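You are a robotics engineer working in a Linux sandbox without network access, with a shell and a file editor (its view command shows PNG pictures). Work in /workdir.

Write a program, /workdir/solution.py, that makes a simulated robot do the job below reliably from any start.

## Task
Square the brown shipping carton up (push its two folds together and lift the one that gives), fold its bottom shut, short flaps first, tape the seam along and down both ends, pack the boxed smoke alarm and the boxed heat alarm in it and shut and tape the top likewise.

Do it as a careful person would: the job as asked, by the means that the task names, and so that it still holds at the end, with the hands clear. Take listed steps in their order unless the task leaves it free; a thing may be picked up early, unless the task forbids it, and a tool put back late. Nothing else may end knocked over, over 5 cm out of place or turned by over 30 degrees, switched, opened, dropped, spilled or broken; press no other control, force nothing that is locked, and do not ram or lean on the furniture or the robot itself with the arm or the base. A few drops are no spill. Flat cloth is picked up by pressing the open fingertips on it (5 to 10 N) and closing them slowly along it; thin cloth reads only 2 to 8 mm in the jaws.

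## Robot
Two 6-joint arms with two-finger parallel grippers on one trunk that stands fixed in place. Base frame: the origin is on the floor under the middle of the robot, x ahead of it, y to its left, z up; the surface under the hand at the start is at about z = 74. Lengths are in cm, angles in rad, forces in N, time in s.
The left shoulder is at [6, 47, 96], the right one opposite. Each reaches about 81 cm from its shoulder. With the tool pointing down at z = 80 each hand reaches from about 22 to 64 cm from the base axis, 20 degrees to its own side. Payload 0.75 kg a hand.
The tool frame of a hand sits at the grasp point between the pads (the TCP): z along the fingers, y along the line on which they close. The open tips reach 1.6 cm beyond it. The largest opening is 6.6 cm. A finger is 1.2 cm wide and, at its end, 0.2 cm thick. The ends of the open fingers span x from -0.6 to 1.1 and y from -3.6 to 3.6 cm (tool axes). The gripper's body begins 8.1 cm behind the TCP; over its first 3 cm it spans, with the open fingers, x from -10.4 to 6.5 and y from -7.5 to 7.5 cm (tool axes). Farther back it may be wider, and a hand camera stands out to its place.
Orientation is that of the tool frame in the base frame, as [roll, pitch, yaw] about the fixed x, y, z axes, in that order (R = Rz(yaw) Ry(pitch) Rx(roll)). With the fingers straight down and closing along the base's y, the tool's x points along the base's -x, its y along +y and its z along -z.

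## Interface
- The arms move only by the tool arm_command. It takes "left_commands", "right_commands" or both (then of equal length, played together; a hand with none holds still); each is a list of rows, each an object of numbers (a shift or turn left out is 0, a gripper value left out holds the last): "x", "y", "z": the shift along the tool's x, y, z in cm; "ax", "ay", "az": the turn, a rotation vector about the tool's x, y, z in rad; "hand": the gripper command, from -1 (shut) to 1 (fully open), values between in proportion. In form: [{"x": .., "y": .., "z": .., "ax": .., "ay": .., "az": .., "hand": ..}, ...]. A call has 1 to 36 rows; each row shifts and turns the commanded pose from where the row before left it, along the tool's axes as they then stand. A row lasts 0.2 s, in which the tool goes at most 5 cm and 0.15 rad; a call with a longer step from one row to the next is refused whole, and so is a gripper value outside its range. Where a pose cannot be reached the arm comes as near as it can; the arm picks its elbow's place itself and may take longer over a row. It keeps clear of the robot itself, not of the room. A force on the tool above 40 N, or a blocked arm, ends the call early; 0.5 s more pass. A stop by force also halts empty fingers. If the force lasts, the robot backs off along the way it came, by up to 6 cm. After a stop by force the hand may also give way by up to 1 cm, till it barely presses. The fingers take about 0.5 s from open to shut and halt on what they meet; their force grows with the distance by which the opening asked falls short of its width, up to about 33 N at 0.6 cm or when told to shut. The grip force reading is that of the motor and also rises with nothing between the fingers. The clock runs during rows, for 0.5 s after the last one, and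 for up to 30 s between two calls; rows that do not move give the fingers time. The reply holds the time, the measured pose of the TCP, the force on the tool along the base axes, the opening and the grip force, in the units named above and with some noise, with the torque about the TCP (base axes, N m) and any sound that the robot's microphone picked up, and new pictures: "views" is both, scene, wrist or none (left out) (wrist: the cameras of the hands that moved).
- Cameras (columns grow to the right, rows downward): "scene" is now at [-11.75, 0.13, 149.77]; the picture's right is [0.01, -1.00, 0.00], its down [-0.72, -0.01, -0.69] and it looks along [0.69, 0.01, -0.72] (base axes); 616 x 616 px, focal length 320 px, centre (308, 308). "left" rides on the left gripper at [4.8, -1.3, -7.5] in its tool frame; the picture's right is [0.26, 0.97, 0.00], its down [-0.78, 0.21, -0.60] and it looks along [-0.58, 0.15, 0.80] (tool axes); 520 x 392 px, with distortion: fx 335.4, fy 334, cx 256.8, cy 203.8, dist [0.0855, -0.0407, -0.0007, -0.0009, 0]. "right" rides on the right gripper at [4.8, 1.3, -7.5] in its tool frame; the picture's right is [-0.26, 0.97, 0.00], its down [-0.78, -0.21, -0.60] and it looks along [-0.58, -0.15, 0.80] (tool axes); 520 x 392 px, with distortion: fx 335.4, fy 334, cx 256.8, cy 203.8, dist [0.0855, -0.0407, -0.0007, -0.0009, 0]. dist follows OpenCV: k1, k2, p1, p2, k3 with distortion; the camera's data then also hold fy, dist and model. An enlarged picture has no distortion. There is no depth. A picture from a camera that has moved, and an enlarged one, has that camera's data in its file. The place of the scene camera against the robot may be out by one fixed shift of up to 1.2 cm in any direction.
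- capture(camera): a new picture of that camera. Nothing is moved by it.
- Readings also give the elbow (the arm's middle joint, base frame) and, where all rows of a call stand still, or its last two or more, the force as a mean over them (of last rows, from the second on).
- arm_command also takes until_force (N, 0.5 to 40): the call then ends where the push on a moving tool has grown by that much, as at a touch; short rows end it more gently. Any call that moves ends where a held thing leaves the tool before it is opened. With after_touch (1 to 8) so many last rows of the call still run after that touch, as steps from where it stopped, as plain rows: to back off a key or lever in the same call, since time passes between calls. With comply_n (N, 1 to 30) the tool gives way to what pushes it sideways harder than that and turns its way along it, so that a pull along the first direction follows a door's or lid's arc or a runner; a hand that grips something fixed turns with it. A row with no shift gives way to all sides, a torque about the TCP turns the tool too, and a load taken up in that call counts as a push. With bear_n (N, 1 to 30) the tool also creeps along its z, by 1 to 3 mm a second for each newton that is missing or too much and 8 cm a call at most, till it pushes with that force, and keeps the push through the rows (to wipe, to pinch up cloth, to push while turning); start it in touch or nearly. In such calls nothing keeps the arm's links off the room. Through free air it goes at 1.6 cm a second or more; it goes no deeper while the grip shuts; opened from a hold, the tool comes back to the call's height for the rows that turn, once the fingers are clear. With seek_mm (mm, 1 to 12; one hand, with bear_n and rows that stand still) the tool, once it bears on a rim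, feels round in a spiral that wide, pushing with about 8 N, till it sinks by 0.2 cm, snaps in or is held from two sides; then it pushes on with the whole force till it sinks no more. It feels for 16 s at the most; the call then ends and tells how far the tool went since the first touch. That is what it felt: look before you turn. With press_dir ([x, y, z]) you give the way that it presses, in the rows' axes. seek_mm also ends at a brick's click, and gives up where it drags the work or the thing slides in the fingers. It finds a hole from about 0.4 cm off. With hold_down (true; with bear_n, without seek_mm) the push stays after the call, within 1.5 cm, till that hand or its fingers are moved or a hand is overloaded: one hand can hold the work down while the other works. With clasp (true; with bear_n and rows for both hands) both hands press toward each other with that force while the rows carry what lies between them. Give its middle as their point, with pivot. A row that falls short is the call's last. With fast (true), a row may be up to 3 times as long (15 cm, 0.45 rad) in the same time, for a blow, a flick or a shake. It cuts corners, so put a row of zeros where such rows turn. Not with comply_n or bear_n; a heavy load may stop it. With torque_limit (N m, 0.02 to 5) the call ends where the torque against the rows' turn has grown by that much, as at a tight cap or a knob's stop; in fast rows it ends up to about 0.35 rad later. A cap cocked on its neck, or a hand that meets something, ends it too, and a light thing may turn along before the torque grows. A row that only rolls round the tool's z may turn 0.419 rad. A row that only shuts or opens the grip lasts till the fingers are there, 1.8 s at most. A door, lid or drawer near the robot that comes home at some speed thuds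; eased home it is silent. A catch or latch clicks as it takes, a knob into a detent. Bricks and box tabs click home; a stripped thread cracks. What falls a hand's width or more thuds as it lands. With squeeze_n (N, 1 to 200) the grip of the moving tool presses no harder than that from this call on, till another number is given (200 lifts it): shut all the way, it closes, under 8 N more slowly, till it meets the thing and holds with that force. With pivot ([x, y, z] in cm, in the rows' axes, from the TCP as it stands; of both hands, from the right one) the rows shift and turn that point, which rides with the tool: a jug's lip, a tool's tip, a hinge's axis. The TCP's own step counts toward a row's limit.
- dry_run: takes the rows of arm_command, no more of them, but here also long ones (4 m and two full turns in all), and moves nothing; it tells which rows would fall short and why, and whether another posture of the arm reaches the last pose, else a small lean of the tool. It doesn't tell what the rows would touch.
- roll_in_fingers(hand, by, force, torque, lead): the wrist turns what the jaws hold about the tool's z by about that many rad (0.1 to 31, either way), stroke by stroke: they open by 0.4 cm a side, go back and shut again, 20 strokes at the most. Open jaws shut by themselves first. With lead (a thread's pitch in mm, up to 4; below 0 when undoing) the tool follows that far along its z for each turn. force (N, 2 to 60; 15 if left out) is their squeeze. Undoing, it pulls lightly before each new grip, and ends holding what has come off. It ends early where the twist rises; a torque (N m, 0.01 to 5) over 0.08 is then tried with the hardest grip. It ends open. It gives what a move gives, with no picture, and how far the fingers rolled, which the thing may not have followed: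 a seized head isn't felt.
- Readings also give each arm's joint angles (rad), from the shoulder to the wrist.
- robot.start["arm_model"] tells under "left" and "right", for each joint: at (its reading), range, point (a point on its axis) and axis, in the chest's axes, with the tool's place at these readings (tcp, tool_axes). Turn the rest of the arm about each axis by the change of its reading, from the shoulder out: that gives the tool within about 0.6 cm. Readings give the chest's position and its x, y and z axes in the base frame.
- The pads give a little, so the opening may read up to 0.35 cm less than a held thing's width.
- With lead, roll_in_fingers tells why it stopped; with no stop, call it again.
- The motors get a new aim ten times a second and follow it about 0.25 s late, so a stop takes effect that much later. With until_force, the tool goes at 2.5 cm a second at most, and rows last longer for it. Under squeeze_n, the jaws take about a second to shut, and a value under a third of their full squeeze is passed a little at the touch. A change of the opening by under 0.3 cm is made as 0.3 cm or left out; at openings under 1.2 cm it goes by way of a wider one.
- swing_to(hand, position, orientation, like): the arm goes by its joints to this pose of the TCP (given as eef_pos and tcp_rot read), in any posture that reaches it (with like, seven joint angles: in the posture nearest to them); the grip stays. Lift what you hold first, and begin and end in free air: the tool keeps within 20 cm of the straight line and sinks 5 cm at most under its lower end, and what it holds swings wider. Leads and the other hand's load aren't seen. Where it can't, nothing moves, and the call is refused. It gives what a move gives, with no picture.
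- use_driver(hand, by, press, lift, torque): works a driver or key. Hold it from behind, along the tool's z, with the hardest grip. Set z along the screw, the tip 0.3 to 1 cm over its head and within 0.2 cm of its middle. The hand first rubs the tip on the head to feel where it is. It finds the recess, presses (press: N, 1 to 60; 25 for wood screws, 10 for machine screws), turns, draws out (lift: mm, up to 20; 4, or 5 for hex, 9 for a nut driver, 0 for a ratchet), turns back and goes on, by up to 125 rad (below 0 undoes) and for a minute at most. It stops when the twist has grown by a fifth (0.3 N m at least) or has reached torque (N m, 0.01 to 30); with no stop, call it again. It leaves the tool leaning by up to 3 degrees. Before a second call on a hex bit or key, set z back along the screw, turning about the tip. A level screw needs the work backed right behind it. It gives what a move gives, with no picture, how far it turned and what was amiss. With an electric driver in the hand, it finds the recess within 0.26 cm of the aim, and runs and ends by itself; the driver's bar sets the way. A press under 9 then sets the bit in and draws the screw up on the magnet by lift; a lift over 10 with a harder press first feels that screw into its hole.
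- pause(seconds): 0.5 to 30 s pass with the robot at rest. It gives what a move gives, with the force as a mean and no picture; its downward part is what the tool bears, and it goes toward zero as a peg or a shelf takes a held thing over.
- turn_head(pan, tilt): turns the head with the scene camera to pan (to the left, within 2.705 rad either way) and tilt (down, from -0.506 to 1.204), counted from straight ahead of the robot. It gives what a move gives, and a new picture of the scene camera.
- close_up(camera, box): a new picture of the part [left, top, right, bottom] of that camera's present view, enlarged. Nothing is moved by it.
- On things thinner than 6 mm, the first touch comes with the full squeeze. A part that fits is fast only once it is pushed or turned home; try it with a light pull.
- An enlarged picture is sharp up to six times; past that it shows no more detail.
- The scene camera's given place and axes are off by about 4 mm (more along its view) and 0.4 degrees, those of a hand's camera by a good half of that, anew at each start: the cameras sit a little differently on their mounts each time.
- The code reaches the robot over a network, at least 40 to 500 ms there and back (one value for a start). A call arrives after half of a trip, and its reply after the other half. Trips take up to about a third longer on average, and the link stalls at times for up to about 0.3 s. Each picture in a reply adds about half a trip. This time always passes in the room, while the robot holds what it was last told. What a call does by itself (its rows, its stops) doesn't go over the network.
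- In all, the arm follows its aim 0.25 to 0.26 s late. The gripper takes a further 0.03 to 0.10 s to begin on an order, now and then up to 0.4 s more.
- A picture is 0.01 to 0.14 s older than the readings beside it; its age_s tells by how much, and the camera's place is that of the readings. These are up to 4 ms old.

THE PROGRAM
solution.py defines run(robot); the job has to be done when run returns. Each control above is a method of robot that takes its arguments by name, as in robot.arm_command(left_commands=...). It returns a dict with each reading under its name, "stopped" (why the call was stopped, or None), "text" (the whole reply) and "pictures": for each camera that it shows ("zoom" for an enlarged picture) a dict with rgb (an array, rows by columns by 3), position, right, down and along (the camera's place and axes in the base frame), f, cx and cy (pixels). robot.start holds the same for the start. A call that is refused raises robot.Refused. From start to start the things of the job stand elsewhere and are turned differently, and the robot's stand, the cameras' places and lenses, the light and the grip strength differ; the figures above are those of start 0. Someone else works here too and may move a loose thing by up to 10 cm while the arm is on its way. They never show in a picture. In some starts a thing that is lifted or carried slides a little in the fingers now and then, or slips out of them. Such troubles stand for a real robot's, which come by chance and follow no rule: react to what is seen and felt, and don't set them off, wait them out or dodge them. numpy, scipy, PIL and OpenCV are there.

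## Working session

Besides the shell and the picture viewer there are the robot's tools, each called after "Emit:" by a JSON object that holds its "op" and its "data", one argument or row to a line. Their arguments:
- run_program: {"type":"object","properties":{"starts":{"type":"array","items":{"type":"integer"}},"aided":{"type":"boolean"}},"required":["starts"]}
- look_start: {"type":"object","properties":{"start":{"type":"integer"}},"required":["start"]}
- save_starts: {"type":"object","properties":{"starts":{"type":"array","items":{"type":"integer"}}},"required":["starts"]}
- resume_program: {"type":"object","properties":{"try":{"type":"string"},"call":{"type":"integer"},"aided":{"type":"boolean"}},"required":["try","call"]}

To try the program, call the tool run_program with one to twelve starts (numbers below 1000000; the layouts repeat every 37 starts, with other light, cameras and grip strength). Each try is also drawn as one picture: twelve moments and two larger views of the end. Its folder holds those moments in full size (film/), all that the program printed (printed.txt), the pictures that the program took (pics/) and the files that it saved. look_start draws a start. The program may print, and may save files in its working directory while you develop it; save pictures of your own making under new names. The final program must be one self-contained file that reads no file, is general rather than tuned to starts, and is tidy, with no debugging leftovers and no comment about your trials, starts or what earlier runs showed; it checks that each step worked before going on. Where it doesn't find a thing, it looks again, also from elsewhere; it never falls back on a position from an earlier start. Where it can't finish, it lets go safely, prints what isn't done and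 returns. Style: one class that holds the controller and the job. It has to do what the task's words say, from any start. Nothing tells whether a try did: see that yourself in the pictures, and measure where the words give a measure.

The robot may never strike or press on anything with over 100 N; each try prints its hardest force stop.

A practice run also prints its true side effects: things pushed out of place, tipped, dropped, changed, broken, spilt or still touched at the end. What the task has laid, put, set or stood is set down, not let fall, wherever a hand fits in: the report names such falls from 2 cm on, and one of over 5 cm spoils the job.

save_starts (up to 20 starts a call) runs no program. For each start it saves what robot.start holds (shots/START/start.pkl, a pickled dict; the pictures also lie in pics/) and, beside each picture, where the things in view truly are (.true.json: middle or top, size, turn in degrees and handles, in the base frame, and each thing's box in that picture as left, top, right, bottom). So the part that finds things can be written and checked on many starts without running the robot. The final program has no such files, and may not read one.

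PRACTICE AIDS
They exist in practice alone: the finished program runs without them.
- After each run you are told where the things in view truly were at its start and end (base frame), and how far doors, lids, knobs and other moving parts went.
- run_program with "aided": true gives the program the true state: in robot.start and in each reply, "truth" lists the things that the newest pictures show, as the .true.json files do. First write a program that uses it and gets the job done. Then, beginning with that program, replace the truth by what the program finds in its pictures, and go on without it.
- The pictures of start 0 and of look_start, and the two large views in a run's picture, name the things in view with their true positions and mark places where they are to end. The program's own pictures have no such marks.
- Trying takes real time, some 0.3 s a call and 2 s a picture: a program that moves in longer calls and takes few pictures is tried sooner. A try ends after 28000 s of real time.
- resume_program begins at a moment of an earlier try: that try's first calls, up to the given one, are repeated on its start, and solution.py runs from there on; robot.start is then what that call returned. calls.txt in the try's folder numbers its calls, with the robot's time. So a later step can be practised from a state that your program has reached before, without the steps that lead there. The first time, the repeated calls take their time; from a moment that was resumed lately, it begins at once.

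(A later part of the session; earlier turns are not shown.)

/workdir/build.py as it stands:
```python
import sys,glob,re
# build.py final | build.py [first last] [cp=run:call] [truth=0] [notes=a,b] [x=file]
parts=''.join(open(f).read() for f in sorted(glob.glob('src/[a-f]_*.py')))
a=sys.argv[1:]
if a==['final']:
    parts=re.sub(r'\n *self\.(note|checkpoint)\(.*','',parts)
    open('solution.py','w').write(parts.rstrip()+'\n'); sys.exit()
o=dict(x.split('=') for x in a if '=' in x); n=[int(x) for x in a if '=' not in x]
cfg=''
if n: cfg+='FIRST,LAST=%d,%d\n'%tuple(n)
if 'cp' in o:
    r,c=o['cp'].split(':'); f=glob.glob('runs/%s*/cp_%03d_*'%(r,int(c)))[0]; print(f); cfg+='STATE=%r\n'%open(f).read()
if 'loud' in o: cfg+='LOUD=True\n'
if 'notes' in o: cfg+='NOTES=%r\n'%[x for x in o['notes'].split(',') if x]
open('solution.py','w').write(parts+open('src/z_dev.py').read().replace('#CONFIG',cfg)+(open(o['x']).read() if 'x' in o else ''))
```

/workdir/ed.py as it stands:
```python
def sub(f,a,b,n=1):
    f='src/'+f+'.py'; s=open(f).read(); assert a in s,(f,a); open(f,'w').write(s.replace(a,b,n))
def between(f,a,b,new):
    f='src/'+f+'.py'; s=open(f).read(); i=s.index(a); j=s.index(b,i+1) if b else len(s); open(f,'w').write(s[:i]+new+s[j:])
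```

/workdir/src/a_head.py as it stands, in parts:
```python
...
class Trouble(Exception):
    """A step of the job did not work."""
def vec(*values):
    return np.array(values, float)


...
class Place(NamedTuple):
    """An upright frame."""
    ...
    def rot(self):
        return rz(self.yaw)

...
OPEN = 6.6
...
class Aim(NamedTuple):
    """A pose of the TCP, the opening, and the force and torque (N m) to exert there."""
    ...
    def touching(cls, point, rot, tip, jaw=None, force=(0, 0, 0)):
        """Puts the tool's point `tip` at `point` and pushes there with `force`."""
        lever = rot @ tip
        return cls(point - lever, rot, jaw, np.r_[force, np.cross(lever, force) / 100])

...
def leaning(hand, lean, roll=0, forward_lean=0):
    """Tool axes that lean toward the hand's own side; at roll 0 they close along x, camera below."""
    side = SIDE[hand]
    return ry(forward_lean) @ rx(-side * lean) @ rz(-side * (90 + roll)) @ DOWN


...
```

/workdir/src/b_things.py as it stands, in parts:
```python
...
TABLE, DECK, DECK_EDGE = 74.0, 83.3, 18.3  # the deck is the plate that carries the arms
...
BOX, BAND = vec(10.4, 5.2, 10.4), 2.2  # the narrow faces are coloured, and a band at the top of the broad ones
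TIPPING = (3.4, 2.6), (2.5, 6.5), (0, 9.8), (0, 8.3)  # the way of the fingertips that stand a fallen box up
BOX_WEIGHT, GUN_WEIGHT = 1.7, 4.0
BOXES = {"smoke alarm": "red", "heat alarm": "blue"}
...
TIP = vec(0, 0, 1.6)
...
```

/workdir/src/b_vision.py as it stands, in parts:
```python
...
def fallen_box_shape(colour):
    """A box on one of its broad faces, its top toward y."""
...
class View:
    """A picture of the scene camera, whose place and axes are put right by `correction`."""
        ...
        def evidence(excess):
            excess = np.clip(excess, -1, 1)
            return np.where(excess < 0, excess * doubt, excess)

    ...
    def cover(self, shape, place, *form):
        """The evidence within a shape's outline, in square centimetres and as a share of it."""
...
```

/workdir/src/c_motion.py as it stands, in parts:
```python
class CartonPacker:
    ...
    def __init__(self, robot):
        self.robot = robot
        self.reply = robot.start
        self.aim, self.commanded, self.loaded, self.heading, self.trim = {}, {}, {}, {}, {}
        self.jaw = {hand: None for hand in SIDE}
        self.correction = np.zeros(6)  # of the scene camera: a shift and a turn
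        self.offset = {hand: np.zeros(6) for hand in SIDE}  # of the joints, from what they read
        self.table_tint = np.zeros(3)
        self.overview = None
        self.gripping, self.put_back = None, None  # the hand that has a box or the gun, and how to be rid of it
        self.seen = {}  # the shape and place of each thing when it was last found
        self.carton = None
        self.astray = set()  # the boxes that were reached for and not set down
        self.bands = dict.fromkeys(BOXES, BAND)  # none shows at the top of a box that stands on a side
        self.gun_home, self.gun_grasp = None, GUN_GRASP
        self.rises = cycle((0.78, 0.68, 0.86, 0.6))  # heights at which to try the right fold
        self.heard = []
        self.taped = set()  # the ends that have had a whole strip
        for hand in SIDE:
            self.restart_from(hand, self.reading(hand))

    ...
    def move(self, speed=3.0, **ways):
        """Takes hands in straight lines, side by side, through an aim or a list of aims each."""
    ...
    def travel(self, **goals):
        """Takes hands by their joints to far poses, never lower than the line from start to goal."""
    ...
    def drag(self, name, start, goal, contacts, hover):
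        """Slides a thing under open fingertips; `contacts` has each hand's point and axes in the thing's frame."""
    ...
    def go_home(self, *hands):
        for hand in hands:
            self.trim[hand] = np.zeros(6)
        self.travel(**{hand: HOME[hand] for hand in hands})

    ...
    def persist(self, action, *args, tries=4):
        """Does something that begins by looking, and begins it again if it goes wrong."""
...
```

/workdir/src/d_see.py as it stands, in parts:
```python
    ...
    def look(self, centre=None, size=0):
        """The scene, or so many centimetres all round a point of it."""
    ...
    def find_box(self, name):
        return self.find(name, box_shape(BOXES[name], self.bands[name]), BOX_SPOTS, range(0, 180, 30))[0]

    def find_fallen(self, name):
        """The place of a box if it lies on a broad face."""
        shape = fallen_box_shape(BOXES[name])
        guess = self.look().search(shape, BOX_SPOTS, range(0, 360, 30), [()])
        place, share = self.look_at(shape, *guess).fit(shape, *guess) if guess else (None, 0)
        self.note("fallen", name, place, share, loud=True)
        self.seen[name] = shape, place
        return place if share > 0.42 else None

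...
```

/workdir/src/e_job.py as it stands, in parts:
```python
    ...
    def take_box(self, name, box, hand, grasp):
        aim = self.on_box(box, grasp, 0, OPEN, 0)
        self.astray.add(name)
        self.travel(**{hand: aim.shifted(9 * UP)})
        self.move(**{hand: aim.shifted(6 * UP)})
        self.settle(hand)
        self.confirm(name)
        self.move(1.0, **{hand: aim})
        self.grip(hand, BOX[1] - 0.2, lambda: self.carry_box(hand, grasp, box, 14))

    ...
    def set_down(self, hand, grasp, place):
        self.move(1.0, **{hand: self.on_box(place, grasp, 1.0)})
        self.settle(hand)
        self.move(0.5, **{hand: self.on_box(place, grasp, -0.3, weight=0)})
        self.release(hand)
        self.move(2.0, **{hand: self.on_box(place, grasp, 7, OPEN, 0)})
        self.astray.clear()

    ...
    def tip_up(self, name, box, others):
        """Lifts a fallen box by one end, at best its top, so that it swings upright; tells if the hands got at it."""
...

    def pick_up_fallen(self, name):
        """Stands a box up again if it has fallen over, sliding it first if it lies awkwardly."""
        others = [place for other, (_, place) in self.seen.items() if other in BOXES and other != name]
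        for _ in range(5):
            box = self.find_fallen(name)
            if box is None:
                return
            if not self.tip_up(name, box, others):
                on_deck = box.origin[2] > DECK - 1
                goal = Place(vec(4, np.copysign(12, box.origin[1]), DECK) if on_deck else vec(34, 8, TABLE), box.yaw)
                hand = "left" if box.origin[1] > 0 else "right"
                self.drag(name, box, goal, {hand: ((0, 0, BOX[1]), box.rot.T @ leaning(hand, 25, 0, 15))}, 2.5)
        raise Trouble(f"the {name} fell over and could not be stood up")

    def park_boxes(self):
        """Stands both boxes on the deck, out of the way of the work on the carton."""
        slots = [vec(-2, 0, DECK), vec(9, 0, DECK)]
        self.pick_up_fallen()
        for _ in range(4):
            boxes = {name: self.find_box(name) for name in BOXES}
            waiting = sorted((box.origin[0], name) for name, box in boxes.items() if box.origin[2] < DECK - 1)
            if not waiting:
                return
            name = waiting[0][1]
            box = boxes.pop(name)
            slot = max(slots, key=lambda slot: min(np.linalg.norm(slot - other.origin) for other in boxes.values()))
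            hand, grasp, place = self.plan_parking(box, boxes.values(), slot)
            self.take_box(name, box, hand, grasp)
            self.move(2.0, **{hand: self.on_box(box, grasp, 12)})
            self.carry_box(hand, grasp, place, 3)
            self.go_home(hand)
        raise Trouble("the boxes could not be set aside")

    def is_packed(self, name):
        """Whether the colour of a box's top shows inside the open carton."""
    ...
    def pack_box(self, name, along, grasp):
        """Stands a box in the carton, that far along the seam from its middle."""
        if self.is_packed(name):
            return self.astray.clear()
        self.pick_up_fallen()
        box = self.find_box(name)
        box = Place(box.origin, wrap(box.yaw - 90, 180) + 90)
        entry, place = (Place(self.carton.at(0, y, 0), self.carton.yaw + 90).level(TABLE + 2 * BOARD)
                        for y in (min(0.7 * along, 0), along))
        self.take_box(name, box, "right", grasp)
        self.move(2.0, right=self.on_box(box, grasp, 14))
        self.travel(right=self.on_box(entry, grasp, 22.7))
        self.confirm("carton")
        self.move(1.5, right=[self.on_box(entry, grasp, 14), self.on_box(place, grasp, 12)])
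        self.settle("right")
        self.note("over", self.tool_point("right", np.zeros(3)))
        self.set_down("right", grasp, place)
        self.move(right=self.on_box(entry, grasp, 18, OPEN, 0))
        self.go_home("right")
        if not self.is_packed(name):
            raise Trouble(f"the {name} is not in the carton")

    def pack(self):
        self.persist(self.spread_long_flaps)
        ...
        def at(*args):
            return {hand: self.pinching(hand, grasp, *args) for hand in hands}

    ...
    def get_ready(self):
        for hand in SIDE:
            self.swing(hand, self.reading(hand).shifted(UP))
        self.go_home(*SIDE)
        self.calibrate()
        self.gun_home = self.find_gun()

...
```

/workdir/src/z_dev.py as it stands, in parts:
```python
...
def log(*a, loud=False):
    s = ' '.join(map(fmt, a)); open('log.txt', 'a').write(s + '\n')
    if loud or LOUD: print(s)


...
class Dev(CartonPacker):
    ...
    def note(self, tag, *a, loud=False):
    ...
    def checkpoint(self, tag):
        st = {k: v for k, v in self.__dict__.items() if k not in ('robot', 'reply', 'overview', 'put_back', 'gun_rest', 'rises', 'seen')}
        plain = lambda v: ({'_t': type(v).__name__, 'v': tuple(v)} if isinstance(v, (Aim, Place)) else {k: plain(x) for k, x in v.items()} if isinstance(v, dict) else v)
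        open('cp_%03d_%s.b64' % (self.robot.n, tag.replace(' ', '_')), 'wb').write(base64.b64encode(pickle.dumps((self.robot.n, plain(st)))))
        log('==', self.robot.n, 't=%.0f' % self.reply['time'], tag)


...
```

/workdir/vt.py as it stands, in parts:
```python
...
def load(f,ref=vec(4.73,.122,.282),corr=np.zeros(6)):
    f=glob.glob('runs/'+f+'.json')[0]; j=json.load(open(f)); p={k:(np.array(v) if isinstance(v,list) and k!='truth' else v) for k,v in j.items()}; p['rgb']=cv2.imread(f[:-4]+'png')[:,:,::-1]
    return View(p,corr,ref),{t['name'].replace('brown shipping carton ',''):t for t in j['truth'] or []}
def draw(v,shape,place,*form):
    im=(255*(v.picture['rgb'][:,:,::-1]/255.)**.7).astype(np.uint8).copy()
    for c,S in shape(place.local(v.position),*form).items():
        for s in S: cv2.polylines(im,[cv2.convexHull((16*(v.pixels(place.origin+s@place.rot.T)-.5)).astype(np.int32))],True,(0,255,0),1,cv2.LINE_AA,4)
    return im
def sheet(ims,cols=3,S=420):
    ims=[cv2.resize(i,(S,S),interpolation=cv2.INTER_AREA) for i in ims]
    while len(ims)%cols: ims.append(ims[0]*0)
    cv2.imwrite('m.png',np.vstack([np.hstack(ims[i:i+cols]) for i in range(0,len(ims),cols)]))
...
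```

Emit:
{"op": "resume_program", "data": {
  "try": "106_start23",
  "call": 336,
  "aided": true
}}

```text
start 23: the program ran to its end; ended at 612 s after 26 calls; force stops 0; side effects: sh smoke is still touched; sh smoke was dropped, not set down; boxed smoke alarm was let fall 11 cm into its place; picture: runs/113_start23/film.png
truly, at the start (base frame, cm): boxed smoke alarm middle [34.6, 9.2, 79.2], turned 108.0 degrees; brown shipping carton inside top [34.7, -17.2, 82.8], turned -73.0 degrees; boxed heat alarm middle [55.4, 6.4, 79.2], turned -167.0 degrees; brown shipping carton left wall middle [39.2, -12.2, 74.9], turned to 2.0 degrees (shut 90.0, open 0.0); brown shipping carton left bottom flap middle [29.4, -15.2, 74.9], turned to 0.0 degrees (shut 90.0, open 0.0); brown shipping carton front bottom flap middle [30.0, -18.7, 74.2], turned to 0.0 degrees (shut 90.0, open 0.0); brown shipping carton back wall middle [45.2, -31.8, 75.2], turned to 178.0 degrees (shut 90.0, open 0.0); brown shipping carton left top flap middle [48.9, -9.2, 74.9], turned to 0.0 degrees (shut 90.0, open 0.0); brown shipping carton back bottom flap middle [35.0, -34.9, 75.2], turned to 0.0 degrees (shut 90.0, open 0.0); brown shipping carton front top flap middle [50.3, -12.4, 74.2], turned to 0.0 degrees (shut 90.0, open 0.0); brown shipping carton back top flap middle [55.3, -28.7, 75.2], turned to 0.0 degrees (shut 90.0, open 0.0); carton leaflet middle [73.7, -15.4, 87.3], turned -91.0 degrees
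truly, at the end (base frame, cm): brown shipping carton middle [46.4, -4.3, 80.5], turned -87.0 degrees; boxed smoke alarm middle [-0.9, -1.0, 88.5], turned 93.0 degrees; boxed heat alarm middle [37.6, 0.8, 79.9], turned 93.0 degrees; brown shipping carton back top flap middle [29.0, -5.2, 91.1], turned to -1.2 degrees (shut 90.0, open 0.0); brown shipping carton back wall middle [29.1, -5.2, 80.5], turned to 90.1 degrees (shut 90.0, open 0.0); brown shipping carton left top flap middle [37.1, 7.5, 90.7], turned to 0.0 degrees (shut 90.0, open 0.0); brown shipping carton back bottom flap middle [33.4, -4.9, 74.2], turned to 90.0 degrees (shut 90.0, open 0.0); brown shipping carton right top flap middle [38.4, -16.9, 90.7], turned to 0.0 degrees (shut 90.0, open 0.0); brown shipping carton left wall middle [37.1, 7.5, 80.5], turned to 89.9 degrees (shut 90.0, open 0.0); brown shipping carton right wall middle [38.4, -16.9, 80.5], turned to 89.9 degrees (shut 90.0, open 0.0); brown shipping carton right bottom flap middle [38.2, -12.6, 74.5], turned to 89.8 degrees (shut 90.0, open 0.0)
truly, parts that move: brown shipping carton left wall turns from 90 (shut) to 0 (open) degrees: 2 at the start, 2 to 89.9 on the way, 89.9 at the end; brown shipping carton left bottom flap turns from 90 (shut) to 0 (open) degrees: 0 at the start, 0 to 0 on the way, 0 at the end; brown shipping carton front bottom flap turns from 90 (shut) to 0 (open) degrees: 0 at the start, 0 to 0 on the way, 0 at the end; brown shipping carton back wall turns from 90 (shut) to 0 (open) degrees: 178 at the start, 90.1 to 178 on the way, 90.1 at the end; brown shipping carton left top flap turns from 90 (shut) to 0 (open) degrees: 0 at the start, 0 to 0 on the way, 0 at the end; brown shipping carton back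 bottom flap turns from 90 (shut) to 0 (open) degrees: 0 at the start, 0 to 90 on the way, 90 at the end; brown shipping carton front top flap turns from 90 (shut) to 0 (open) degrees: 0 at the start, -4.3 to 0 on the way, -4.3 at the end; brown shipping carton back top flap turns from 90 (shut) to 0 (open) degrees: 0 at the start, -1.2 to 0 on the way, -1.2 at the end
282 fallen smoke alarm (-2.4 -0.9 83.3|90) 0.82  
sq [-2.8, -1.1, 85.9] 90 90.00 [5.28 3.34 2.73] [-5.28  3.38  2.64] 14.60
up [-2.3, -1.1, 88.2] 61 91.00 [5.21 2.43 6.41] [-5.35  2.43  6.26] 10.00
up [-1.6, -1.1, 89.2] 38 91.00 [5.14 0.94 8.56] [-5.38  0.93  8.23] 5.00
up [-1.7, -1.0, 90.0] 14 91.00 [ 5.21 -0.16  9.93] [-5.32 -0.05  9.63] 9.20
up [-1.8, -1.1, 91.1] 13 91.00 [ 5.2  -0.17 11.05] [-5.31 -0.12 10.78] 10.00
up [-1.7, -1.1, 93.2] 13 91.00 [ 5.19 -0.26 13.04] [-5.31 -0.21 13.  ] 8.00
up [-1.7, -1.0, 89.8] 12 91.00 [ 5.21 -0.21  9.72] [-5.28 -0.19  9.49] 8.30
up [-1.8, -1.0, 88.8] 12 91.00 [ 5.29 -0.14  8.62] [-5.19 -0.15  8.64] 15.40
off [-0.9, -1.0, 88.5] 0 93.00 [ 8.04 -0.04  8.38] [-8.12 -0.25  8.33] -9.50
```

```bash
cd /workdir && grep -H -i -E "slipped|slid in|thud" runs/{09,10}*/log.txt | cut -c1-170 | head -30; for r in 106_start23 ; do grep -n -B3 -A3 "slipped" runs/$r/log.txt | cut -c1-200; done; grep -h -o "the held thing left the tool.*" runs/10*/log.txt | sort | uniq -c | head
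```

```text
runs/092_start0/log.txt:  HEARD 117 heard: thud, thud
runs/092_start0/log.txt:117 alone thud, thud 
runs/092_start12/log.txt:  HEARD 118 heard: thud
runs/092_start12/log.txt:118 alone thud 
runs/092_start15/log.txt:  HEARD 123 heard: thud
runs/092_start15/log.txt:123 alone thud 
runs/092_start20/log.txt:  HEARD 132 heard: thud
runs/092_start20/log.txt:132 alone thud 
runs/092_start3/log.txt:  HEARD 111 heard: thud
runs/092_start3/log.txt:111 alone thud 
runs/094_start0/log.txt:  HEARD 114 heard: thud
runs/094_start0/log.txt:114 alone thud 
runs/098_start0/log.txt:  HEARD 226 heard: thud
runs/098_start0/log.txt:227 retry tape a thing slipped out of the fingers thud | (37.8 -14.7 88.9|49) wall - B - - 90 90 T - - 1 -
runs/102_start1/log.txt:391 retry tape a thing slipped out of the fingers  | (37.2 -14.6 80.5|46) wall 90 B 90 - 90 90 T 90 90 90 90
runs/102_start11/log.txt:55 retry park_boxes a thing slipped out of the fingers  |  [35.7 -7.5 74.9] [ 39.2 -27.7  75.2] wall 2 B 0 - 0 0 T 0 - 0 0
runs/106_start17/log.txt:252 retry tape a thing slipped out of the fingers  | (37.8 -14.3 88.9|51) wall - B - - 90 - T - - 1 -
runs/106_start23/log.txt:332 retry pack_box a thing slipped out of the fingers  | (37.8 -4.8 80.5|3) wall - B - - - - T 0 - - -1
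142-322 seen smoke alarm (-2.0 -0.4 83.3|91) 0.90  ERR 0.40 0.11 -0.3
143-328 still (-2.0 -0.4 83.3|91) (-2.0 -0.4 83.3|91) 24.37 24.38 0.30  
144-  TEXT 331 stopped in row 7 (right hand): the held thing left the tool; the commanded pose is now the measured one
145:332 retry pack_box a thing slipped out of the fingers  | (37.8 -4.8 80.5|3) wall - B - - - - T 0 - - -1
146-337 seen carton (38.1 -4.4 86.4|3) 0.76 2.73  ERR 0.34 0.34 0.4 | (37.8 -4.7 80.5|3) wall - B - - - - T 0 0 -4 -1
147-338 packed smoke alarm 0  
148-340 seen smoke alarm (-5.8 -0.4 83.3|90) 0.40  ERR -3.07 0.61 0.2
     25 the held thing left the tool; the commanded pose is now the measured one
```

```bash
cd /workdir && for r in 098_start0 102_start1 102_start11 106_start17 106_start23; do echo == $r; grep -B4 "slipped" runs/$r/log.txt | cut -c1-130; n=$(grep -B1 "slipped" runs/$r/log.txt | grep -o "TEXT [0-9]*" | cut -d' ' -f2); [ -n "$n" ] && sed -n "$((n-4)),$((n+1))p" runs/$r/calls.txt; done
```

```text
== 098_start0
219 roll [12.  -4.2 48. ] [ 0.79 -0.22  0.74] snap 
220 roll [15.  6. 30.] [ 0.42 -0.12  0.63]  
  HEARD 226 heard: thud
  TEXT 226 stopped in row 5 (right hand): the held thing left the tool; the commanded pose is now the measured one
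227 retry tape a thing slipped out of the fingers thud | (37.8 -14.7 88.9|49) wall - B - - 90 90 T - - 1 -
222 400.8 s arm_command
223 402.7 s arm_command
224 410.5 s arm_command
225 412.9 s arm_command
226 415.0 s arm_command
227 415.0 s close_up
== 102_start1
379 seen carton (37.6 -14.1 86.4|46) 0.64 91.82  ERR 0.41 0.45 0.2 | (37.2 -14.6 80.5|46) wall 90 B 90 - 90 90 T 90 90 90 90
381 seen tape gun (48.0 -42.5 74.0|13) 0.92  ERR 0.47 0.46 0.2
385 still (48.0 -42.5 74.0|13) (47.9 -42.5 74.0|13) 149.20 149.36 0.90  
  TEXT 390 stopped in row 6 (right hand): the held thing left the tool; the commanded pose is now the measured one
391 retry tape a thing slipped out of the fingers  | (37.2 -14.6 80.5|46) wall 90 B 90 - 90 90 T 90 90 90 90
386 892.0 s arm_command
387 893.3 s arm_command
388 894.5 s arm_command
389 896.3 s arm_command
390 899.1 s arm_command
391 899.6 s close_up
== 102_start11
45 seen smoke alarm (-2.2 -0.2 83.3|90) 0.90  ERR -0.14 0.49 -1.2
47 seen heat alarm (53.4 8.8 74.0|32) 0.58  ERR -0.22 -0.27 -1.3
51 still (53.4 8.8 74.0|32) (53.5 8.9 74.0|32) 36.28 36.61 0.37  
  TEXT 54 stopped in row 6 (left hand): the held thing left the tool; the commanded pose is now the measured one
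55 retry park_boxes a thing slipped out of the fingers  |  [35.7 -7.5 74.9] [ 39.2 -27.7  75.2] wall 2 B 0 - 0 0 T 0 - 0 0
50 77.3 s arm_command
51 77.4 s close_up
52 79.3 s arm_command
53 80.8 s arm_command
54 83.1 s arm_command
55 83.2 s close_up
== 106_start17
243 roll [12.5 -5.1 48. ] [ 0.43 -0.14  0.23]  
244 roll [12.5 -5.1 44. ] [ 0.37 -0.05  0.18] snap 
245 roll [15.5  6.  30. ] [ 0.28 -0.55  0.2 ]  
  TEXT 251 stopped in row 9 (right hand): the held thing left the tool; the commanded pose is now the measured one
252 retry tape a thing slipped out of the fingers  | (37.8 -14.3 88.9|51) wall - B - - 90 - T - - 1 -
247 435.0 s arm_command
248 436.8 s arm_command
249 444.6 s arm_command
250 447.2 s arm_command
251 450.2 s arm_command
252 450.3 s close_up
== 106_start23
320 packed smoke alarm 0  
322 seen smoke alarm (-2.0 -0.4 83.3|91) 0.90  ERR 0.40 0.11 -0.3
328 still (-2.0 -0.4 83.3|91) (-2.0 -0.4 83.3|91) 24.37 24.38 0.30  
  TEXT 331 stopped in row 7 (right hand): the held thing left the tool; the commanded pose is now the measured one
332 retry pack_box a thing slipped out of the fingers  | (37.8 -4.8 80.5|3) wall - B - - - - T 0 - - -1
327 570.6 s arm_command
328 570.7 s close_up
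329 572.5 s arm_command
330 573.9 s arm_command
331 576.5 s arm_command
332 576.5 s close_up
```

```bash
cd /workdir && cat > /tmp/p.py <<'EOF'
import sys; sys.path.insert(0,'/workdir')
from ed import *
sub('b_things','TIPPING = (3.4, 2.6), (2.5, 6.5), (0, 9.8), (0, 8.3)  # the way of the fingertips that stand a fallen box up',
 'TIPPING = (3.4, 2.6), (2.5, 6.5), (1.5, 9.7), (1.5, 8.5), (-1, 8.3)  # the way of the fingers that stand a fallen box up')
between('e_job','    def pick_up_fallen(self, name):','    def park_boxes(self):','''    def pick_up_fallen(self):
        """Stands the box last reached for up again if it has fallen over, sliding it first if it lies awkwardly."""
        name = self.astray
        others = [place for other, (_, place) in self.seen.items() if other in BOXES and other != name]
        for _ in range(5):
            box = name and self.find_fallen(name)
            if not box:
                return
            if not self.tip_up(name, box, others):
                x, y, z = box.origin
                goal = Place(vec(4, np.copysign(12, y), z) if z > DECK - 1 else vec(36, min(y, 18), z), box.yaw)
                hand = "left" if y > 0 else "right"
                self.drag(name, box, goal, {hand: ((0, 0, BOX[1]), box.rot.T @ leaning(hand, 25, 0, -10))}, 2.5)
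        raise Trouble(f"the {name} fell over and could not be stood up")

''')
sub('c_motion',"self.astray = set()  # the boxes that were reached for and not set down","self.astray = None  # a box that was reached for and not set down")
sub('e_job','self.astray.add(name)','self.astray = name')
sub('e_job','''7, OPEN, 0)})
        self.astray.clear()''','''7, OPEN, 0)})
        self.astray = None''')
sub('e_job','''        if self.is_packed(name):
            return self.astray.clear()
''','''        if self.is_packed(name):
            self.astray = None
            return
''')
sub('e_job','''            raise Trouble(f"the {name} is not in the carton")
''','''            raise Trouble(f"the {name} is not in the carton")
        del self.seen[name]
''')
sub('d_see','return place if share > 0.42 else None','return place if share > 0.5 else None')
EOF
python3 /tmp/p.py && cat > x.py <<'EOF'
def custom(job):
    job.get_ready()
    boxes = {n: job.find_box(n) for n in BOXES}
    k = int(job.robot.start['left_eef_pos'][0] * 100)
    name = sorted(boxes, key=lambda n: boxes[n].origin[0])[k % 2]
    box = boxes[name]; other = [b for n, b in boxes.items() if n != name][0]
    d = max((1, -1), key=lambda d: min(np.linalg.norm(box.at(0, 8 * d, 0) - other.origin), 13) - 2 * max(box.at(0, 13 * d, 0)[1] - 27, 0) - 2 * max(box.at(0, 13 * d, 0)[0] - 62, 0) - 2 * max(26 - box.at(0, 13 * d, 0)[0], 0))
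    a = lambda y, z: Aim.touching(box.at(0, d * y, z), leaning('left', 8, 0, -15), TIP, 0)
    job.travel(left=a(-5, 20)); job.move(2.0, left=[a(-5, 9.9), a(-3, 9.9)]); job.move(3.0, left=[a(4, 10.3), a(4, 22)]); job.go_home('left')
    job.look(); log('toppled', name, job.robot.T.get('boxed ' + name), loud=True)
    job.astray = name
    job.checkpoint('toppled')
    job.persist(job.park_boxes, tries=6)
    job.note('end', loud=True)
EOF
python3 build.py notes=x x=x.py
```

```text
(no output)
```

Emit:
{"op": "run_program", "data": {
  "starts": [25,26,27,28],
  "aided": true
}}

```text
start 25: the program ran to its end; ended at 129 s after 138 calls; force stops 0; side effects: none; picture: runs/114_start25/film.png
truly, at the start (base frame, cm): brown shipping carton middle [34.1, -13.3, 74.2], turned -92.0 degrees; boxed smoke alarm middle [30.5, 14.9, 79.2], turned 122.0 degrees; brown shipping carton inside top [28.4, -13.1, 82.8], turned -92.0 degrees; boxed heat alarm middle [49.0, 9.8, 79.2], turned 40.0 degrees; brown shipping carton left wall middle [34.3, -9.8, 74.9], turned to 2.0 degrees (shut 90.0, open 0.0); brown shipping carton front top flap middle [44.8, -13.7, 74.2], turned to 0.0 degrees (shut 90.0, open 0.0); brown shipping carton left top flap middle [44.5, -10.2, 74.9], turned to 0.0 degrees (shut 90.0, open 0.0); brown shipping carton back wall middle [33.5, -30.3, 75.2], turned to 178.0 degrees (shut 90.0, open 0.0); brown shipping carton back top flap middle [44.2, -30.7, 75.2], turned to 0.0 degrees (shut 90.0, open 0.0); brown shipping carton left bottom flap middle [24.0, -9.4, 74.9], turned to 0.0 degrees (shut 90.0, open 0.0); brown shipping carton front bottom flap middle [23.5, -12.9, 74.2], turned to 0.0 degrees (shut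 90.0, open 0.0); brown shipping carton back bottom flap middle [22.9, -29.9, 75.2], turned to 0.0 degrees (shut 90.0, open 0.0); carton leaflet middle [75.5, -16.6, 87.3], turned -85.0 degrees; red tape gun middle [42.4, -53.8, 76.9], turned 5.0 degrees
truly, at the end (base frame, cm): brown shipping carton middle [34.1, -13.3, 74.2], turned -92.0 degrees; boxed smoke alarm middle [30.5, 14.9, 79.2], turned 122.0 degrees; brown shipping carton inside top [28.4, -13.1, 82.8], turned -92.0 degrees; boxed heat alarm middle [43.6, 16.3, 76.6], turned 41.0 degrees; brown shipping carton back wall middle [33.5, -30.3, 75.2], turned to 178.0 degrees (shut 90.0, open 0.0); brown shipping carton back bottom flap middle [22.9, -29.9, 75.2], turned to 0.0 degrees (shut 90.0, open 0.0); red tape gun middle [42.4, -53.8, 76.9], turned 5.0 degrees; brown shipping carton back top flap middle [44.2, -30.7, 75.2], turned to 0.0 degrees (shut 90.0, open 0.0)
truly, parts that move: brown shipping carton left wall turns from 90 (shut) to 0 (open) degrees: 2 at the start, 2 to 2 on the way, 2 at the end; brown shipping carton front top flap turns from 90 (shut) to 0 (open) degrees: 0 at the start, 0 to 0 on the way, 0 at the end; brown shipping carton left top flap turns from 90 (shut) to 0 (open) degrees: 0 at the start, 0 to 0 on the way, 0 at the end; brown shipping carton back wall turns from 90 (shut) to 0 (open) degrees: 178 at the start, 178 to 178 on the way, 178 at the end; brown shipping carton back top flap turns from 90 (shut) to 0 (open) degrees: 0 at the start, 0 to 0 on the way, 0 at the end; brown shipping carton left bottom flap turns from 90 (shut) to 0 (open) degrees: 0 at the start, 0 to 0 on the way, 0 at the end; brown shipping carton front bottom flap turns from 90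 (shut) to 0 (open) degrees: 0 at the start, 0 to 0 on the way, 0 at the end; brown shipping carton back bottom flap turns from 90 (shut) to 0 (open) degrees: 0 at the start, 0 to 0 on the way, 0 at the end
toppled heat alarm {'name': 'boxed heat alarm', 'centre': [43.6, 16.3, 76.6], 'size': [10.4, 5.2, 10.4], 'yaw': 41.0, 'tilt': 90, 'foot_top_z': [74.0, 79.2]}
38 fallen heat alarm (43.4 16.5 74.0|41) 0.37  
53 retry park_boxes the heat alarm was not found  |  wall - B - - - 0 T - - - 0
55 fallen heat alarm (43.4 16.5 74.0|41) 0.37  
70 retry park_boxes the heat alarm was not found  |  wall - B - - - 0 T - - - 0
72 fallen heat alarm (43.4 16.5 74.0|41) 0.37  
87 retry park_boxes the heat alarm was not found  |  wall - B - - - 0 T - - - 0
89 fallen heat alarm (43.4 16.5 74.0|41) 0.37  
104 retry park_boxes the heat alarm was not found  |  wall - B - - - 0 T - - - 0
106 fallen heat alarm (43.4 16.5 74.0|41) 0.37  
121 retry park_boxes the heat alarm was not found  |  wall - B - - - 0 T - - - 0
123 fallen heat alarm (43.4 16.5 74.0|41) 0.37  
FAILED Trouble('the heat alarm was not found') ['custom:1698', 'persist:715', 'park_boxes:954', 'find_box:824', 'find:810']
138 failed  |  wall - B - - - 0 T - - - 0

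start 26: the program ran to its end; ended at 107 s after 79 calls; force stops 0; side effects: sh smoke is still touched; sh heat is still touched; picture: runs/114_start26/film.png
truly, at the start (base frame, cm): brown shipping carton middle [43.7, -8.4, 74.2], turned -79.0 degrees; boxed smoke alarm middle [41.7, 24.9, 79.2], turned -30.0 degrees; brown shipping carton inside top [38.1, -9.5, 82.8], turned -79.0 degrees; boxed heat alarm middle [52.4, 12.9, 79.2], turned 33.0 degrees; brown shipping carton left bottom flap middle [33.0, -7.0, 74.9], turned to 0.0 degrees (shut 90.0, open 0.0); brown shipping carton front bottom flap middle [33.3, -10.5, 74.2], turned to 0.0 degrees (shut 90.0, open 0.0); brown shipping carton left wall middle [43.0, -5.0, 74.9], turned to 2.0 degrees (shut 90.0, open 0.0); brown shipping carton back bottom flap middle [36.6, -27.2, 75.2], turned to 0.0 degrees (shut 90.0, open 0.0); brown shipping carton back wall middle [47.0, -25.1, 75.2], turned to 178.0 degrees (shut 90.0, open 0.0); brown shipping carton left top flap middle [53.1, -3.0, 74.9], turned to 0.0 degrees (shut 90.0, open 0.0); brown shipping carton front top flap middle [54.2, -6.4, 74.2], turned to 0.0 degrees (shut 90.0, open 0.0); brown shipping carton back top flap middle [57.4, -23.0, 75.2], turned to 0.0 degrees (shut 90.0, open 0.0)
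truly, at the end (base frame, cm): brown shipping carton middle [43.7, -8.4, 74.2], turned -79.0 degrees; boxed smoke alarm middle [-1.7, 0.4, 88.5], turned -91.0 degrees; brown shipping carton inside top [38.1, -9.5, 82.8], turned -79.0 degrees; boxed heat alarm middle [9.5, -0.2, 88.5], turned 90.0 degrees; brown shipping carton right bottom flap middle [37.6, -30.5, 74.5], turned to -0.0 degrees (shut 90.0, open 0.0); brown shipping carton back bottom flap middle [36.6, -27.2, 75.2], turned to 0.0 degrees (shut 90.0, open 0.0); red tape gun middle [47.4, -48.8, 76.9], turned 5.0 degrees; brown shipping carton back wall middle [47.0, -25.1, 75.2], turned to 178.0 degrees (shut 90.0, open 0.0)
truly, parts that move: brown shipping carton left bottom flap turns from 90 (shut) to 0 (open) degrees: 0 at the start, 0 to 0 on the way, 0 at the end; brown shipping carton front bottom flap turns from 90 (shut) to 0 (open) degrees: 0 at the start, 0 to 0 on the way, 0 at the end; brown shipping carton left wall turns from 90 (shut) to 0 (open) degrees: 2 at the start, 2 to 2 on the way, 2 at the end; brown shipping carton back bottom flap turns from 90 (shut) to 0 (open) degrees: 0 at the start, 0 to 0 on the way, 0 at the end; brown shipping carton back wall turns from 90 (shut) to 0 (open) degrees: 178 at the start, 178 to 178 on the way, 178 at the end; brown shipping carton left top flap turns from 90 (shut) to 0 (open) degrees: 0 at the start, 0 to 0 on the way, 0 at the end; brown shipping carton front top flap turns from 90 (shut) to 0 (open) degrees: 0 at the start, 0 to 0 on the way, 0 at the end; brown shipping carton back top flap turns from 90 (shut) to 0 (open) degrees: 0 at the start, 0 to 0 on the way, 0 at the end
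toppled smoke alarm {'name': 'boxed smoke alarm', 'centre': [38.6, 20.0, 79.2], 'size': [10.4, 5.2, 10.4], 'yaw': -29.0, 'tilt': 0, 'foot_top_z': [74.0, 84.4]}
38 fallen smoke alarm (46.3 25.4 74.0|140) -0.19  
79 end  |  wall - B - -0 - 0 T - - - -

start 27: the program ran to its end; ended at 117 s after 82 calls; force stops 0; side effects: sh smoke is still touched; sh heat is still touched; picture: runs/114_start27/film.png
truly, at the start (base frame, cm): boxed smoke alarm middle [35.4, 9.4, 79.2], turned 143.0 degrees; brown shipping carton inside top [30.2, -17.9, 82.8], turned -86.0 degrees; boxed heat alarm middle [50.2, 5.0, 79.2], turned -54.0 degrees; brown shipping carton left wall middle [35.6, -14.0, 74.9], turned to 2.0 degrees (shut 90.0, open 0.0); brown shipping carton back wall middle [37.1, -34.4, 75.2], turned to 178.0 degrees (shut 90.0, open 0.0); brown shipping carton front bottom flap middle [25.3, -18.3, 74.2], turned to 0.0 degrees (shut 90.0, open 0.0); brown shipping carton left bottom flap middle [25.4, -14.7, 74.9], turned to 0.0 degrees (shut 90.0, open 0.0); brown shipping carton back bottom flap middle [26.5, -35.2, 75.2], turned to 0.0 degrees (shut 90.0, open 0.0); brown shipping carton left top flap middle [45.9, -13.3, 74.9], turned to 0.0 degrees (shut 90.0, open 0.0); brown shipping carton front top flap middle [46.5, -16.7, 74.2], turned to 0.0 degrees (shut 90.0, open 0.0); brown shipping carton back top flap middle [47.7, -33.7, 75.2], turned to 0.0 degrees (shut 90.0, open 0.0)
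truly, at the end (base frame, cm): brown shipping carton middle [35.9, -17.5, 74.2], turned -86.0 degrees; boxed smoke alarm middle [-3.0, 0.3, 88.5], turned 91.0 degrees; brown shipping carton inside top [30.2, -17.9, 82.8], turned -86.0 degrees; boxed heat alarm middle [8.1, 0.1, 88.5], turned -89.0 degrees; brown shipping carton back bottom flap middle [26.5, -35.2, 75.2], turned to 0.0 degrees (shut 90.0, open 0.0); brown shipping carton back wall middle [37.1, -34.4, 75.2], turned to 178.0 degrees (shut 90.0, open 0.0); brown shipping carton back top flap middle [47.7, -33.7, 75.2], turned to 0.0 degrees (shut 90.0, open 0.0); brown shipping carton front bottom flap middle [25.3, -18.3, 74.2], turned to 0.0 degrees (shut 90.0, open 0.0); red tape gun middle [42.4, -63.8, 76.9], turned 5.0 degrees
truly, parts that move: brown shipping carton left wall turns from 90 (shut) to 0 (open) degrees: 2 at the start, 2 to 2 on the way, 2 at the end; brown shipping carton back wall turns from 90 (shut) to 0 (open) degrees: 178 at the start, 178 to 178 on the way, 178 at the end; brown shipping carton front bottom flap turns from 90 (shut) to 0 (open) degrees: 0 at the start, 0 to 0 on the way, 0 at the end; brown shipping carton left bottom flap turns from 90 (shut) to 0 (open) degrees: 0 at the start, 0 to 0 on the way, 0 at the end; brown shipping carton back bottom flap turns from 90 (shut) to 0 (open) degrees: 0 at the start, 0 to 0 on the way, 0 at the end; brown shipping carton left top flap turns from 90 (shut) to 0 (open) degrees: 0 at the start, 0 to 0 on the way, 0 at the end; brown shipping carton front top flap turns from 90 (shut) to 0 (open) degrees: 0 at the start, 0 to 0 on the way, 0 at the end; brown shipping carton back top flap turns from 90 (shut) to 0 (open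) degrees: 0 at the start, 0 to 0 on the way, 0 at the end
toppled smoke alarm {'name': 'boxed smoke alarm', 'centre': [32.6, 5.5, 79.2], 'size': [10.4, 5.2, 10.4], 'yaw': 142.0, 'tilt': 0, 'foot_top_z': [74.0, 84.4]}
38 fallen smoke alarm (44.6 5.4 74.0|101) -0.11  
82 end  |  wall - B - - 0 0 T - - - 0

start 28: the program ran to its end; ended at 184 s after 120 calls; force stops 0; side effects: sh smoke is still touched; sh heat is still touched; picture: runs/114_start28/film.png
truly, at the start (base frame, cm): brown shipping carton middle [38.1, -9.1, 74.2], turned -94.0 degrees; boxed smoke alarm middle [32.9, 25.1, 79.2], turned -140.0 degrees; brown shipping carton inside top [32.4, -8.7, 82.8], turned -94.0 degrees; boxed heat alarm middle [43.8, 10.5, 79.2], turned -11.0 degrees; brown shipping carton left wall middle [38.3, -5.6, 74.9], turned to 2.0 degrees (shut 90.0, open 0.0); brown shipping carton left bottom flap middle [28.1, -4.9, 74.9], turned to 0.0 degrees (shut 90.0, open 0.0); brown shipping carton front bottom flap middle [27.5, -8.4, 74.2], turned to 0.0 degrees (shut 90.0, open 0.0); brown shipping carton back wall middle [37.0, -26.1, 75.2], turned to 178.0 degrees (shut 90.0, open 0.0); brown shipping carton left top flap middle [48.6, -6.3, 74.9], turned to 0.0 degrees (shut 90.0, open 0.0); brown shipping carton back bottom flap middle [26.4, -25.3, 75.2], turned to 0.0 degrees (shut 90.0, open 0.0); brown shipping carton front top flap middle [48.7, -9.8, 74.2], turned to 0.0 degrees (shut 90.0, open 0.0); brown shipping carton back top flap middle [47.6, -26.8, 75.2], turned to 0.0 degrees (shut 90.0, open 0.0); carton leaflet middle [70.3, -2.2, 87.3], turned -74.0 degrees
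truly, at the end (base frame, cm): brown shipping carton middle [38.1, -9.1, 74.2], turned -94.0 degrees; boxed smoke alarm middle [-1.9, -0.1, 88.5], turned 91.0 degrees; brown shipping carton inside top [32.4, -8.7, 82.8], turned -94.0 degrees; boxed heat alarm middle [9.1, -0.7, 88.5], turned 91.0 degrees; red tape gun middle [42.4, -48.8, 76.9], turned 5.0 degrees; brown shipping carton right bottom flap middle [26.5, -28.9, 74.5], turned to -0.0 degrees (shut 90.0, open 0.0); brown shipping carton right wall middle [36.7, -29.6, 74.5], turned to 2.0 degrees (shut 90.0, open 0.0); brown shipping carton back bottom flap middle [26.4, -25.3, 75.2], turned to 0.0 degrees (shut 90.0, open 0.0); brown shipping carton back wall middle [37.0, -26.1, 75.2], turned to 178.0 degrees (shut 90.0, open 0.0); brown shipping carton right top flap middle [47.0, -30.2, 74.5], turned to -0.0 degrees (shut 90.0, open 0.0); brown shipping carton back top flap middle [47.6, -26.8, 75.2], turned to 0.0 degrees (shut 90.0, open 0.0)
truly, parts that move: brown shipping carton left wall turns from 90 (shut) to 0 (open) degrees: 2 at the start, 2 to 2 on the way, 2 at the end; brown shipping carton left bottom flap turns from 90 (shut) to 0 (open) degrees: 0 at the start, 0 to 0 on the way, 0 at the end; brown shipping carton front bottom flap turns from 90 (shut) to 0 (open) degrees: 0 at the start, 0 to 0 on the way, 0 at the end; brown shipping carton back wall turns from 90 (shut) to 0 (open) degrees: 178 at the start, 178 to 178 on the way, 178 at the end; brown shipping carton left top flap turns from 90 (shut) to 0 (open) degrees: 0 at the start, 0 to 0 on the way, 0 at the end; brown shipping carton back bottom flap turns from 90 (shut) to 0 (open) degrees: 0 at the start, 0 to 0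 on the way, 0 at the end; brown shipping carton front top flap turns from 90 (shut) to 0 (open) degrees: 0 at the start, 0 to 0 on the way, 0 at the end; brown shipping carton back top flap turns from 90 (shut) to 0 (open) degrees: 0 at the start, 0 to 0 on the way, 0 at the end
toppled smoke alarm {'name': 'boxed smoke alarm', 'centre': [37.7, 19.2, 76.6], 'size': [10.4, 5.2, 10.4], 'yaw': -143.0, 'tilt': 90, 'foot_top_z': [74.0, 79.2]}
38 fallen smoke alarm (37.9 19.4 74.0|217) 0.69  
50 fallen smoke alarm (38.2 19.4 74.0|216) 0.69  
62 fallen smoke alarm (36.6 17.8 74.0|217) 0.69  
74 fallen smoke alarm (42.8 18.0 74.0|45) -0.31  
120 end  |  wall - B - -0 - 0 T - - - 0
```

```bash
cd /workdir && cat v9.py | head -40; sed -n '/toppled/,$p' runs/114_start28/log.txt | cut -c1-150 | grep -v "q down" | head -24; ls runs/114_start25/pics | sed -n 20,40p; ls runs/112_start23/pics; cat runs/114_start25/pics/$(ls runs/114_start25/pics | grep json | tail -1) | head -c 600
```

```text
exec(open('vt.py').read().split("if __name__")[0])
def loadg(f):
    f=glob.glob('runs/'+f+'.json')[0]; j=json.load(open(f)); p={k:(np.array(v) if isinstance(v,list) and k not in('truth','tool') else v) for k,v in j.items()}; p['rgb']=cv2.imread(f[:-4]+'png')[:,:,::-1]
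    return View(p,p['corr'],p['tint']),{t['name'].replace('brown shipping carton ',''):t for t in j['truth'] or []},j
ims=[]
for i in range(4):
    v,T,j=loadg('078*/g*show%d'%i); pose=Aim(*map(np.array,j['tool']))
    g,share=v.fit_grasp(gun_shape,pose,GUN_GRASP._replace(rot=ry(-GUN_SAG)@GUN_GRASP.rot))
    F=Frame.held(pose,g); t=T['red tape gun']
    print(g.pos,np.degrees(rotvec(g.rot@GUN_GRASP.rot.T)),share,'centre err',F.origin+F.rot@GUN_MIDDLE-t['centre'],'tilt',np.degrees(np.arccos(F.rot[2,2])),t['tilt'],'roller',g.rot.T@(GUN_ROLLER-g.pos))
    ims.append(draw(v,gun_shape,F))
sheet(ims,4,420)
toppled smoke alarm {'name': 'boxed smoke alarm', 'centre': [37.7, 19.2, 76.6], 'size': [10.4, 5.2, 10.4], 'yaw': -143.0, 'tilt': 90, 'foot_top_z': [7
== 36 t=54 toppled
38 fallen smoke alarm (37.9 19.4 74.0|217) 0.69  
38 q tipping 0 0.24 {'left': (-90, -20), 'right': (90, 10)}  
44 still (37.9 19.4 74.0|217) (37.8 19.4 74.0|217) 89.49 89.78 0.64  
45 clasped  
50 fallen smoke alarm (38.2 19.4 74.0|216) 0.69  
50 q tipping 0 0.24 {'left': (-90, -20), 'right': (90, 10)}  
50 q tipping 90 -0.58 {'left': (-90, 20), 'right': (-90, 10)}  
50 q tipping -90 -0.53 {'left': (-90, 20), 'right': (-90, -20)}  
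50 q tipping 180 0.14 {'left': (-90, -20), 'right': (-90, 20)}  
54 still (38.2 19.4 74.0|216) (38.2 19.4 74.0|216) 63.69 63.69 0.45  
62 fallen smoke alarm (36.6 17.8 74.0|217) 0.69  
62 q tipping 0 0.21 {'left': (-90, -20), 'right': (90, 10)}  
68 still (36.6 17.8 74.0|217) (36.5 17.8 74.0|217) 90.66 91.00 0.64  
69 clasped  
74 fallen smoke alarm (42.8 18.0 74.0|45) -0.31  
76 seen smoke alarm (35.9 18.8 74.0|37) 0.69  ERR 0.09 0.25 -0.7
78 seen heat alarm (44.4 10.1 74.0|-8) 0.40  ERR 0.16 0.19 0.5
84 still (35.9 18.8 74.0|37) (35.9 18.8 74.0|37) 62.94 63.18 0.66  
96 seen smoke alarm (-1.8 0.2 83.3|91) 0.74  ERR 0.13 0.28 0.1
98 seen heat alarm (44.3 10.1 74.0|-7) 0.42  ERR 0.11 0.20 0.7
103 still (44.3 10.1 74.0|-7) (44.3 10.1 74.0|-8) 37.01 37.11 0.39  
117 seen smoke alarm (-1.8 1.2 83.3|91) 0.69  ERR 0.10 1.25 0.1
020_zoom.png
023_zoom.json
023_zoom.png
025_zoom.json
025_zoom.png
028_zoom.json
028_zoom.png
030_zoom.json
030_zoom.png
033_scene.json
033_scene.png
034_zoom.json
034_zoom.png
035_scene.json
035_scene.png
036_zoom.json
036_zoom.png
037_scene.json
037_scene.png
038_zoom.json
038_zoom.png
389_scene.json
389_scene.png
390_zoom.json
390_zoom.png
395_zoom.json
395_zoom.png
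397_zoom.json
397_zoom.png
401_scene.json
401_scene.png
402_zoom.json
402_zoom.png
407_zoom.json
407_zoom.png
409_zoom.json
409_zoom.png
413_scene.json
413_scene.png
414_zoom.json
414_zoom.png
415_scene.json
415_scene.png
416_zoom.json
416_zoom.png
{"position": [-13.79, -0.01, 147.44], "right": [-0.0012, -1.0, 0.0], "down": [-0.8911, 0.0011, -0.4537], "along": [0.4537, -0.0006, -0.8911], "f": 845.6, "cx": 206.9, "cy": 471.6, "age_s": 0.046}
```

```bash
cd /workdir && cat vt.py | head -40; cat > v20.py <<'EOF'
exec(open('v9.py').read().split('ims=[]')[0])
def loadp(run,n):
    j=json.load(open(sorted(glob.glob('runs/%s/g*.json'%run))[-1])); f=glob.glob('runs/%s/pics/%03d_*.json'%(run,n))[0]
    p={k:(np.array(v) if isinstance(v,list) else v) for k,v in json.load(open(f)).items()}; p['rgb']=cv2.imread(f[:-4]+'png')[:,:,::-1]
    return View(p,np.array(j['corr']),np.array(j['tint']))
if __name__=='__main__':
  ims=[]
  for run,n,c,pl in (('114_start25',38,'blue',Place(vec(43.4,16.5,74),41)),('114_start28',38,'red',Place(vec(37.9,19.4,74),217)),('112_start23',414,'red',Place(vec(7.7,-12,83.3),171)),('112_start23',390,'red',Place(vec(-2.4,-.9,83.3),90))):
    v=loadp(run,n); ims.append(draw(v,fallen_box_shape(c),pl))
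    for k in (c,'white'):
        ims.append(np.dstack([(127+127*v.evidence[k]).astype(np.uint8)]*3))
        print(run,k,v.cover(lambda eye:{k:fallen_box_shape(c)(eye)[k]},pl))
  sheet(ims,6,210)
EOF
python3 v20.py
```

```text
# offline vision test on old snapshots
import json,glob,sys,time
exec(''.join(open(f).read() for f in sorted(glob.glob('src/[ab]_*.py'))))
np.set_printoptions(precision=2,suppress=True,linewidth=170)
exec(open('src/z_dev.py').read().split('def true_carton')[1].join(['def true_carton','']).split('def run')[0])
def load(f,ref=vec(4.73,.122,.282),corr=np.zeros(6)):
    f=glob.glob('runs/'+f+'.json')[0]; j=json.load(open(f)); p={k:(np.array(v) if isinstance(v,list) and k!='truth' else v) for k,v in j.items()}; p['rgb']=cv2.imread(f[:-4]+'png')[:,:,::-1]
    return View(p,corr,ref),{t['name'].replace('brown shipping carton ',''):t for t in j['truth'] or []}
def draw(v,shape,place,*form):
    im=(255*(v.picture['rgb'][:,:,::-1]/255.)**.7).astype(np.uint8).copy()
    for c,S in shape(place.local(v.position),*form).items():
        for s in S: cv2.polylines(im,[cv2.convexHull((16*(v.pixels(place.origin+s@place.rot.T)-.5)).astype(np.int32))],True,(0,255,0),1,cv2.LINE_AA,4)
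    return im
def sheet(ims,cols=3,S=420):
    ims=[cv2.resize(i,(S,S),interpolation=cv2.INTER_AREA) for i in ims]
    while len(ims)%cols: ims.append(ims[0]*0)
    cv2.imwrite('m.png',np.vstack([np.hstack(ims[i:i+cols]) for i in range(0,len(ims),cols)]))
if __name__=='__main__':
    ims=[]
    def rep(n,v,shape,g,*form):
        t=time.time(); r=v.fit(shape,Place(g.origin+vec(1.5,-2,0),g.yaw+6),*form); print(n,r[0].origin-g.origin,round(r[0].yaw-g.yaw,1),np.array(r[1:]),'%.2fs'%(time.time()-t)); ims.append(draw(v,shape,*r[:-1]))
    for f in('057*/g051_flat','057*/g067_flat'):
        v,T=load(f); t=T['inside']; p=Place(vec(*t['top'][:2],TABLE),t['yaw']+90); rep(f,v,flat_shape,Place(p.at(5.7,-8.5,0),p.yaw))
    for f in('057*/g090_tube','057*/g102_tube'):
        v,T=load(f); t=T['inside']; p=Place(vec(*t['top'][:2],TABLE),t['yaw']+90); a=T['left wall']['now'] if 'left wall' in T else 180-T['back wall']['now']; print(a); rep(f,v,tube_shape,Place(p.at(5.7,12,0),p.yaw),a+7)
    for f,e,sh,y in(('060*/g115_bottom_open','bottom',0,0),('060*/g153_bottom_shut','bottom',1,0),('060*/g160_bottom_shut','bottom',1,50),('062*/g386_end','top',1,50),('062*/g289_top_open','top',0,0)):
        v,T=load(f); p=true_carton(T,Place(vec(38,-8,90),y)); rep(f,v,carton_shape(HINGES[e],sh),Place(np.r_[p.origin[:2],HINGES[e]],p.yaw))
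    v,T=load('060*/g169_gun'); t=T['red tape gun']; rep('gun',v,gun_shape,Place(vec(*t['centre'][:2],TABLE),t['yaw']))
    for f in glob.glob('runs/061*/g*box.json'):
        v,T=load(f[5:-5])
        if v.picture['f']>400:
            n=min(BOXES,key=lambda n:np.linalg.norm(v.pixels(np.array(T['boxed '+n]['centre']))-308)); t=T['boxed '+n]; rep(n,v,box_shape(BOXES[n]),Place(vec(*t['centre'][:2],t['foot_top_z'][0]),t['yaw']))
    sheet(ims,4,320)
114_start25 blue (np.float64(-51.48815205283716), -0.9870572702336309)
114_start25 white (np.float64(-66.96152681610911), -0.8987652030861889)Traceback (most recent call last):
  File "/workdir/v20.py", line 9, in <module>
    v=loadp(run,n); ims.append(draw(v,fallen_box_shape(c),pl))
  File "/workdir/v20.py", line 3, in loadp
    j=json.load(open(sorted(glob.glob('runs/%s/g*.json'%run))[-1])); f=glob.glob('runs/%s/pics/%03d_*.json'%(run,n))[0]
                                                                       ~~~~~~~~~~~~~~~~~~~~~~~~~~~~~~~~~~~~~~~~~~~~~^^^
IndexError: list index out of range
```

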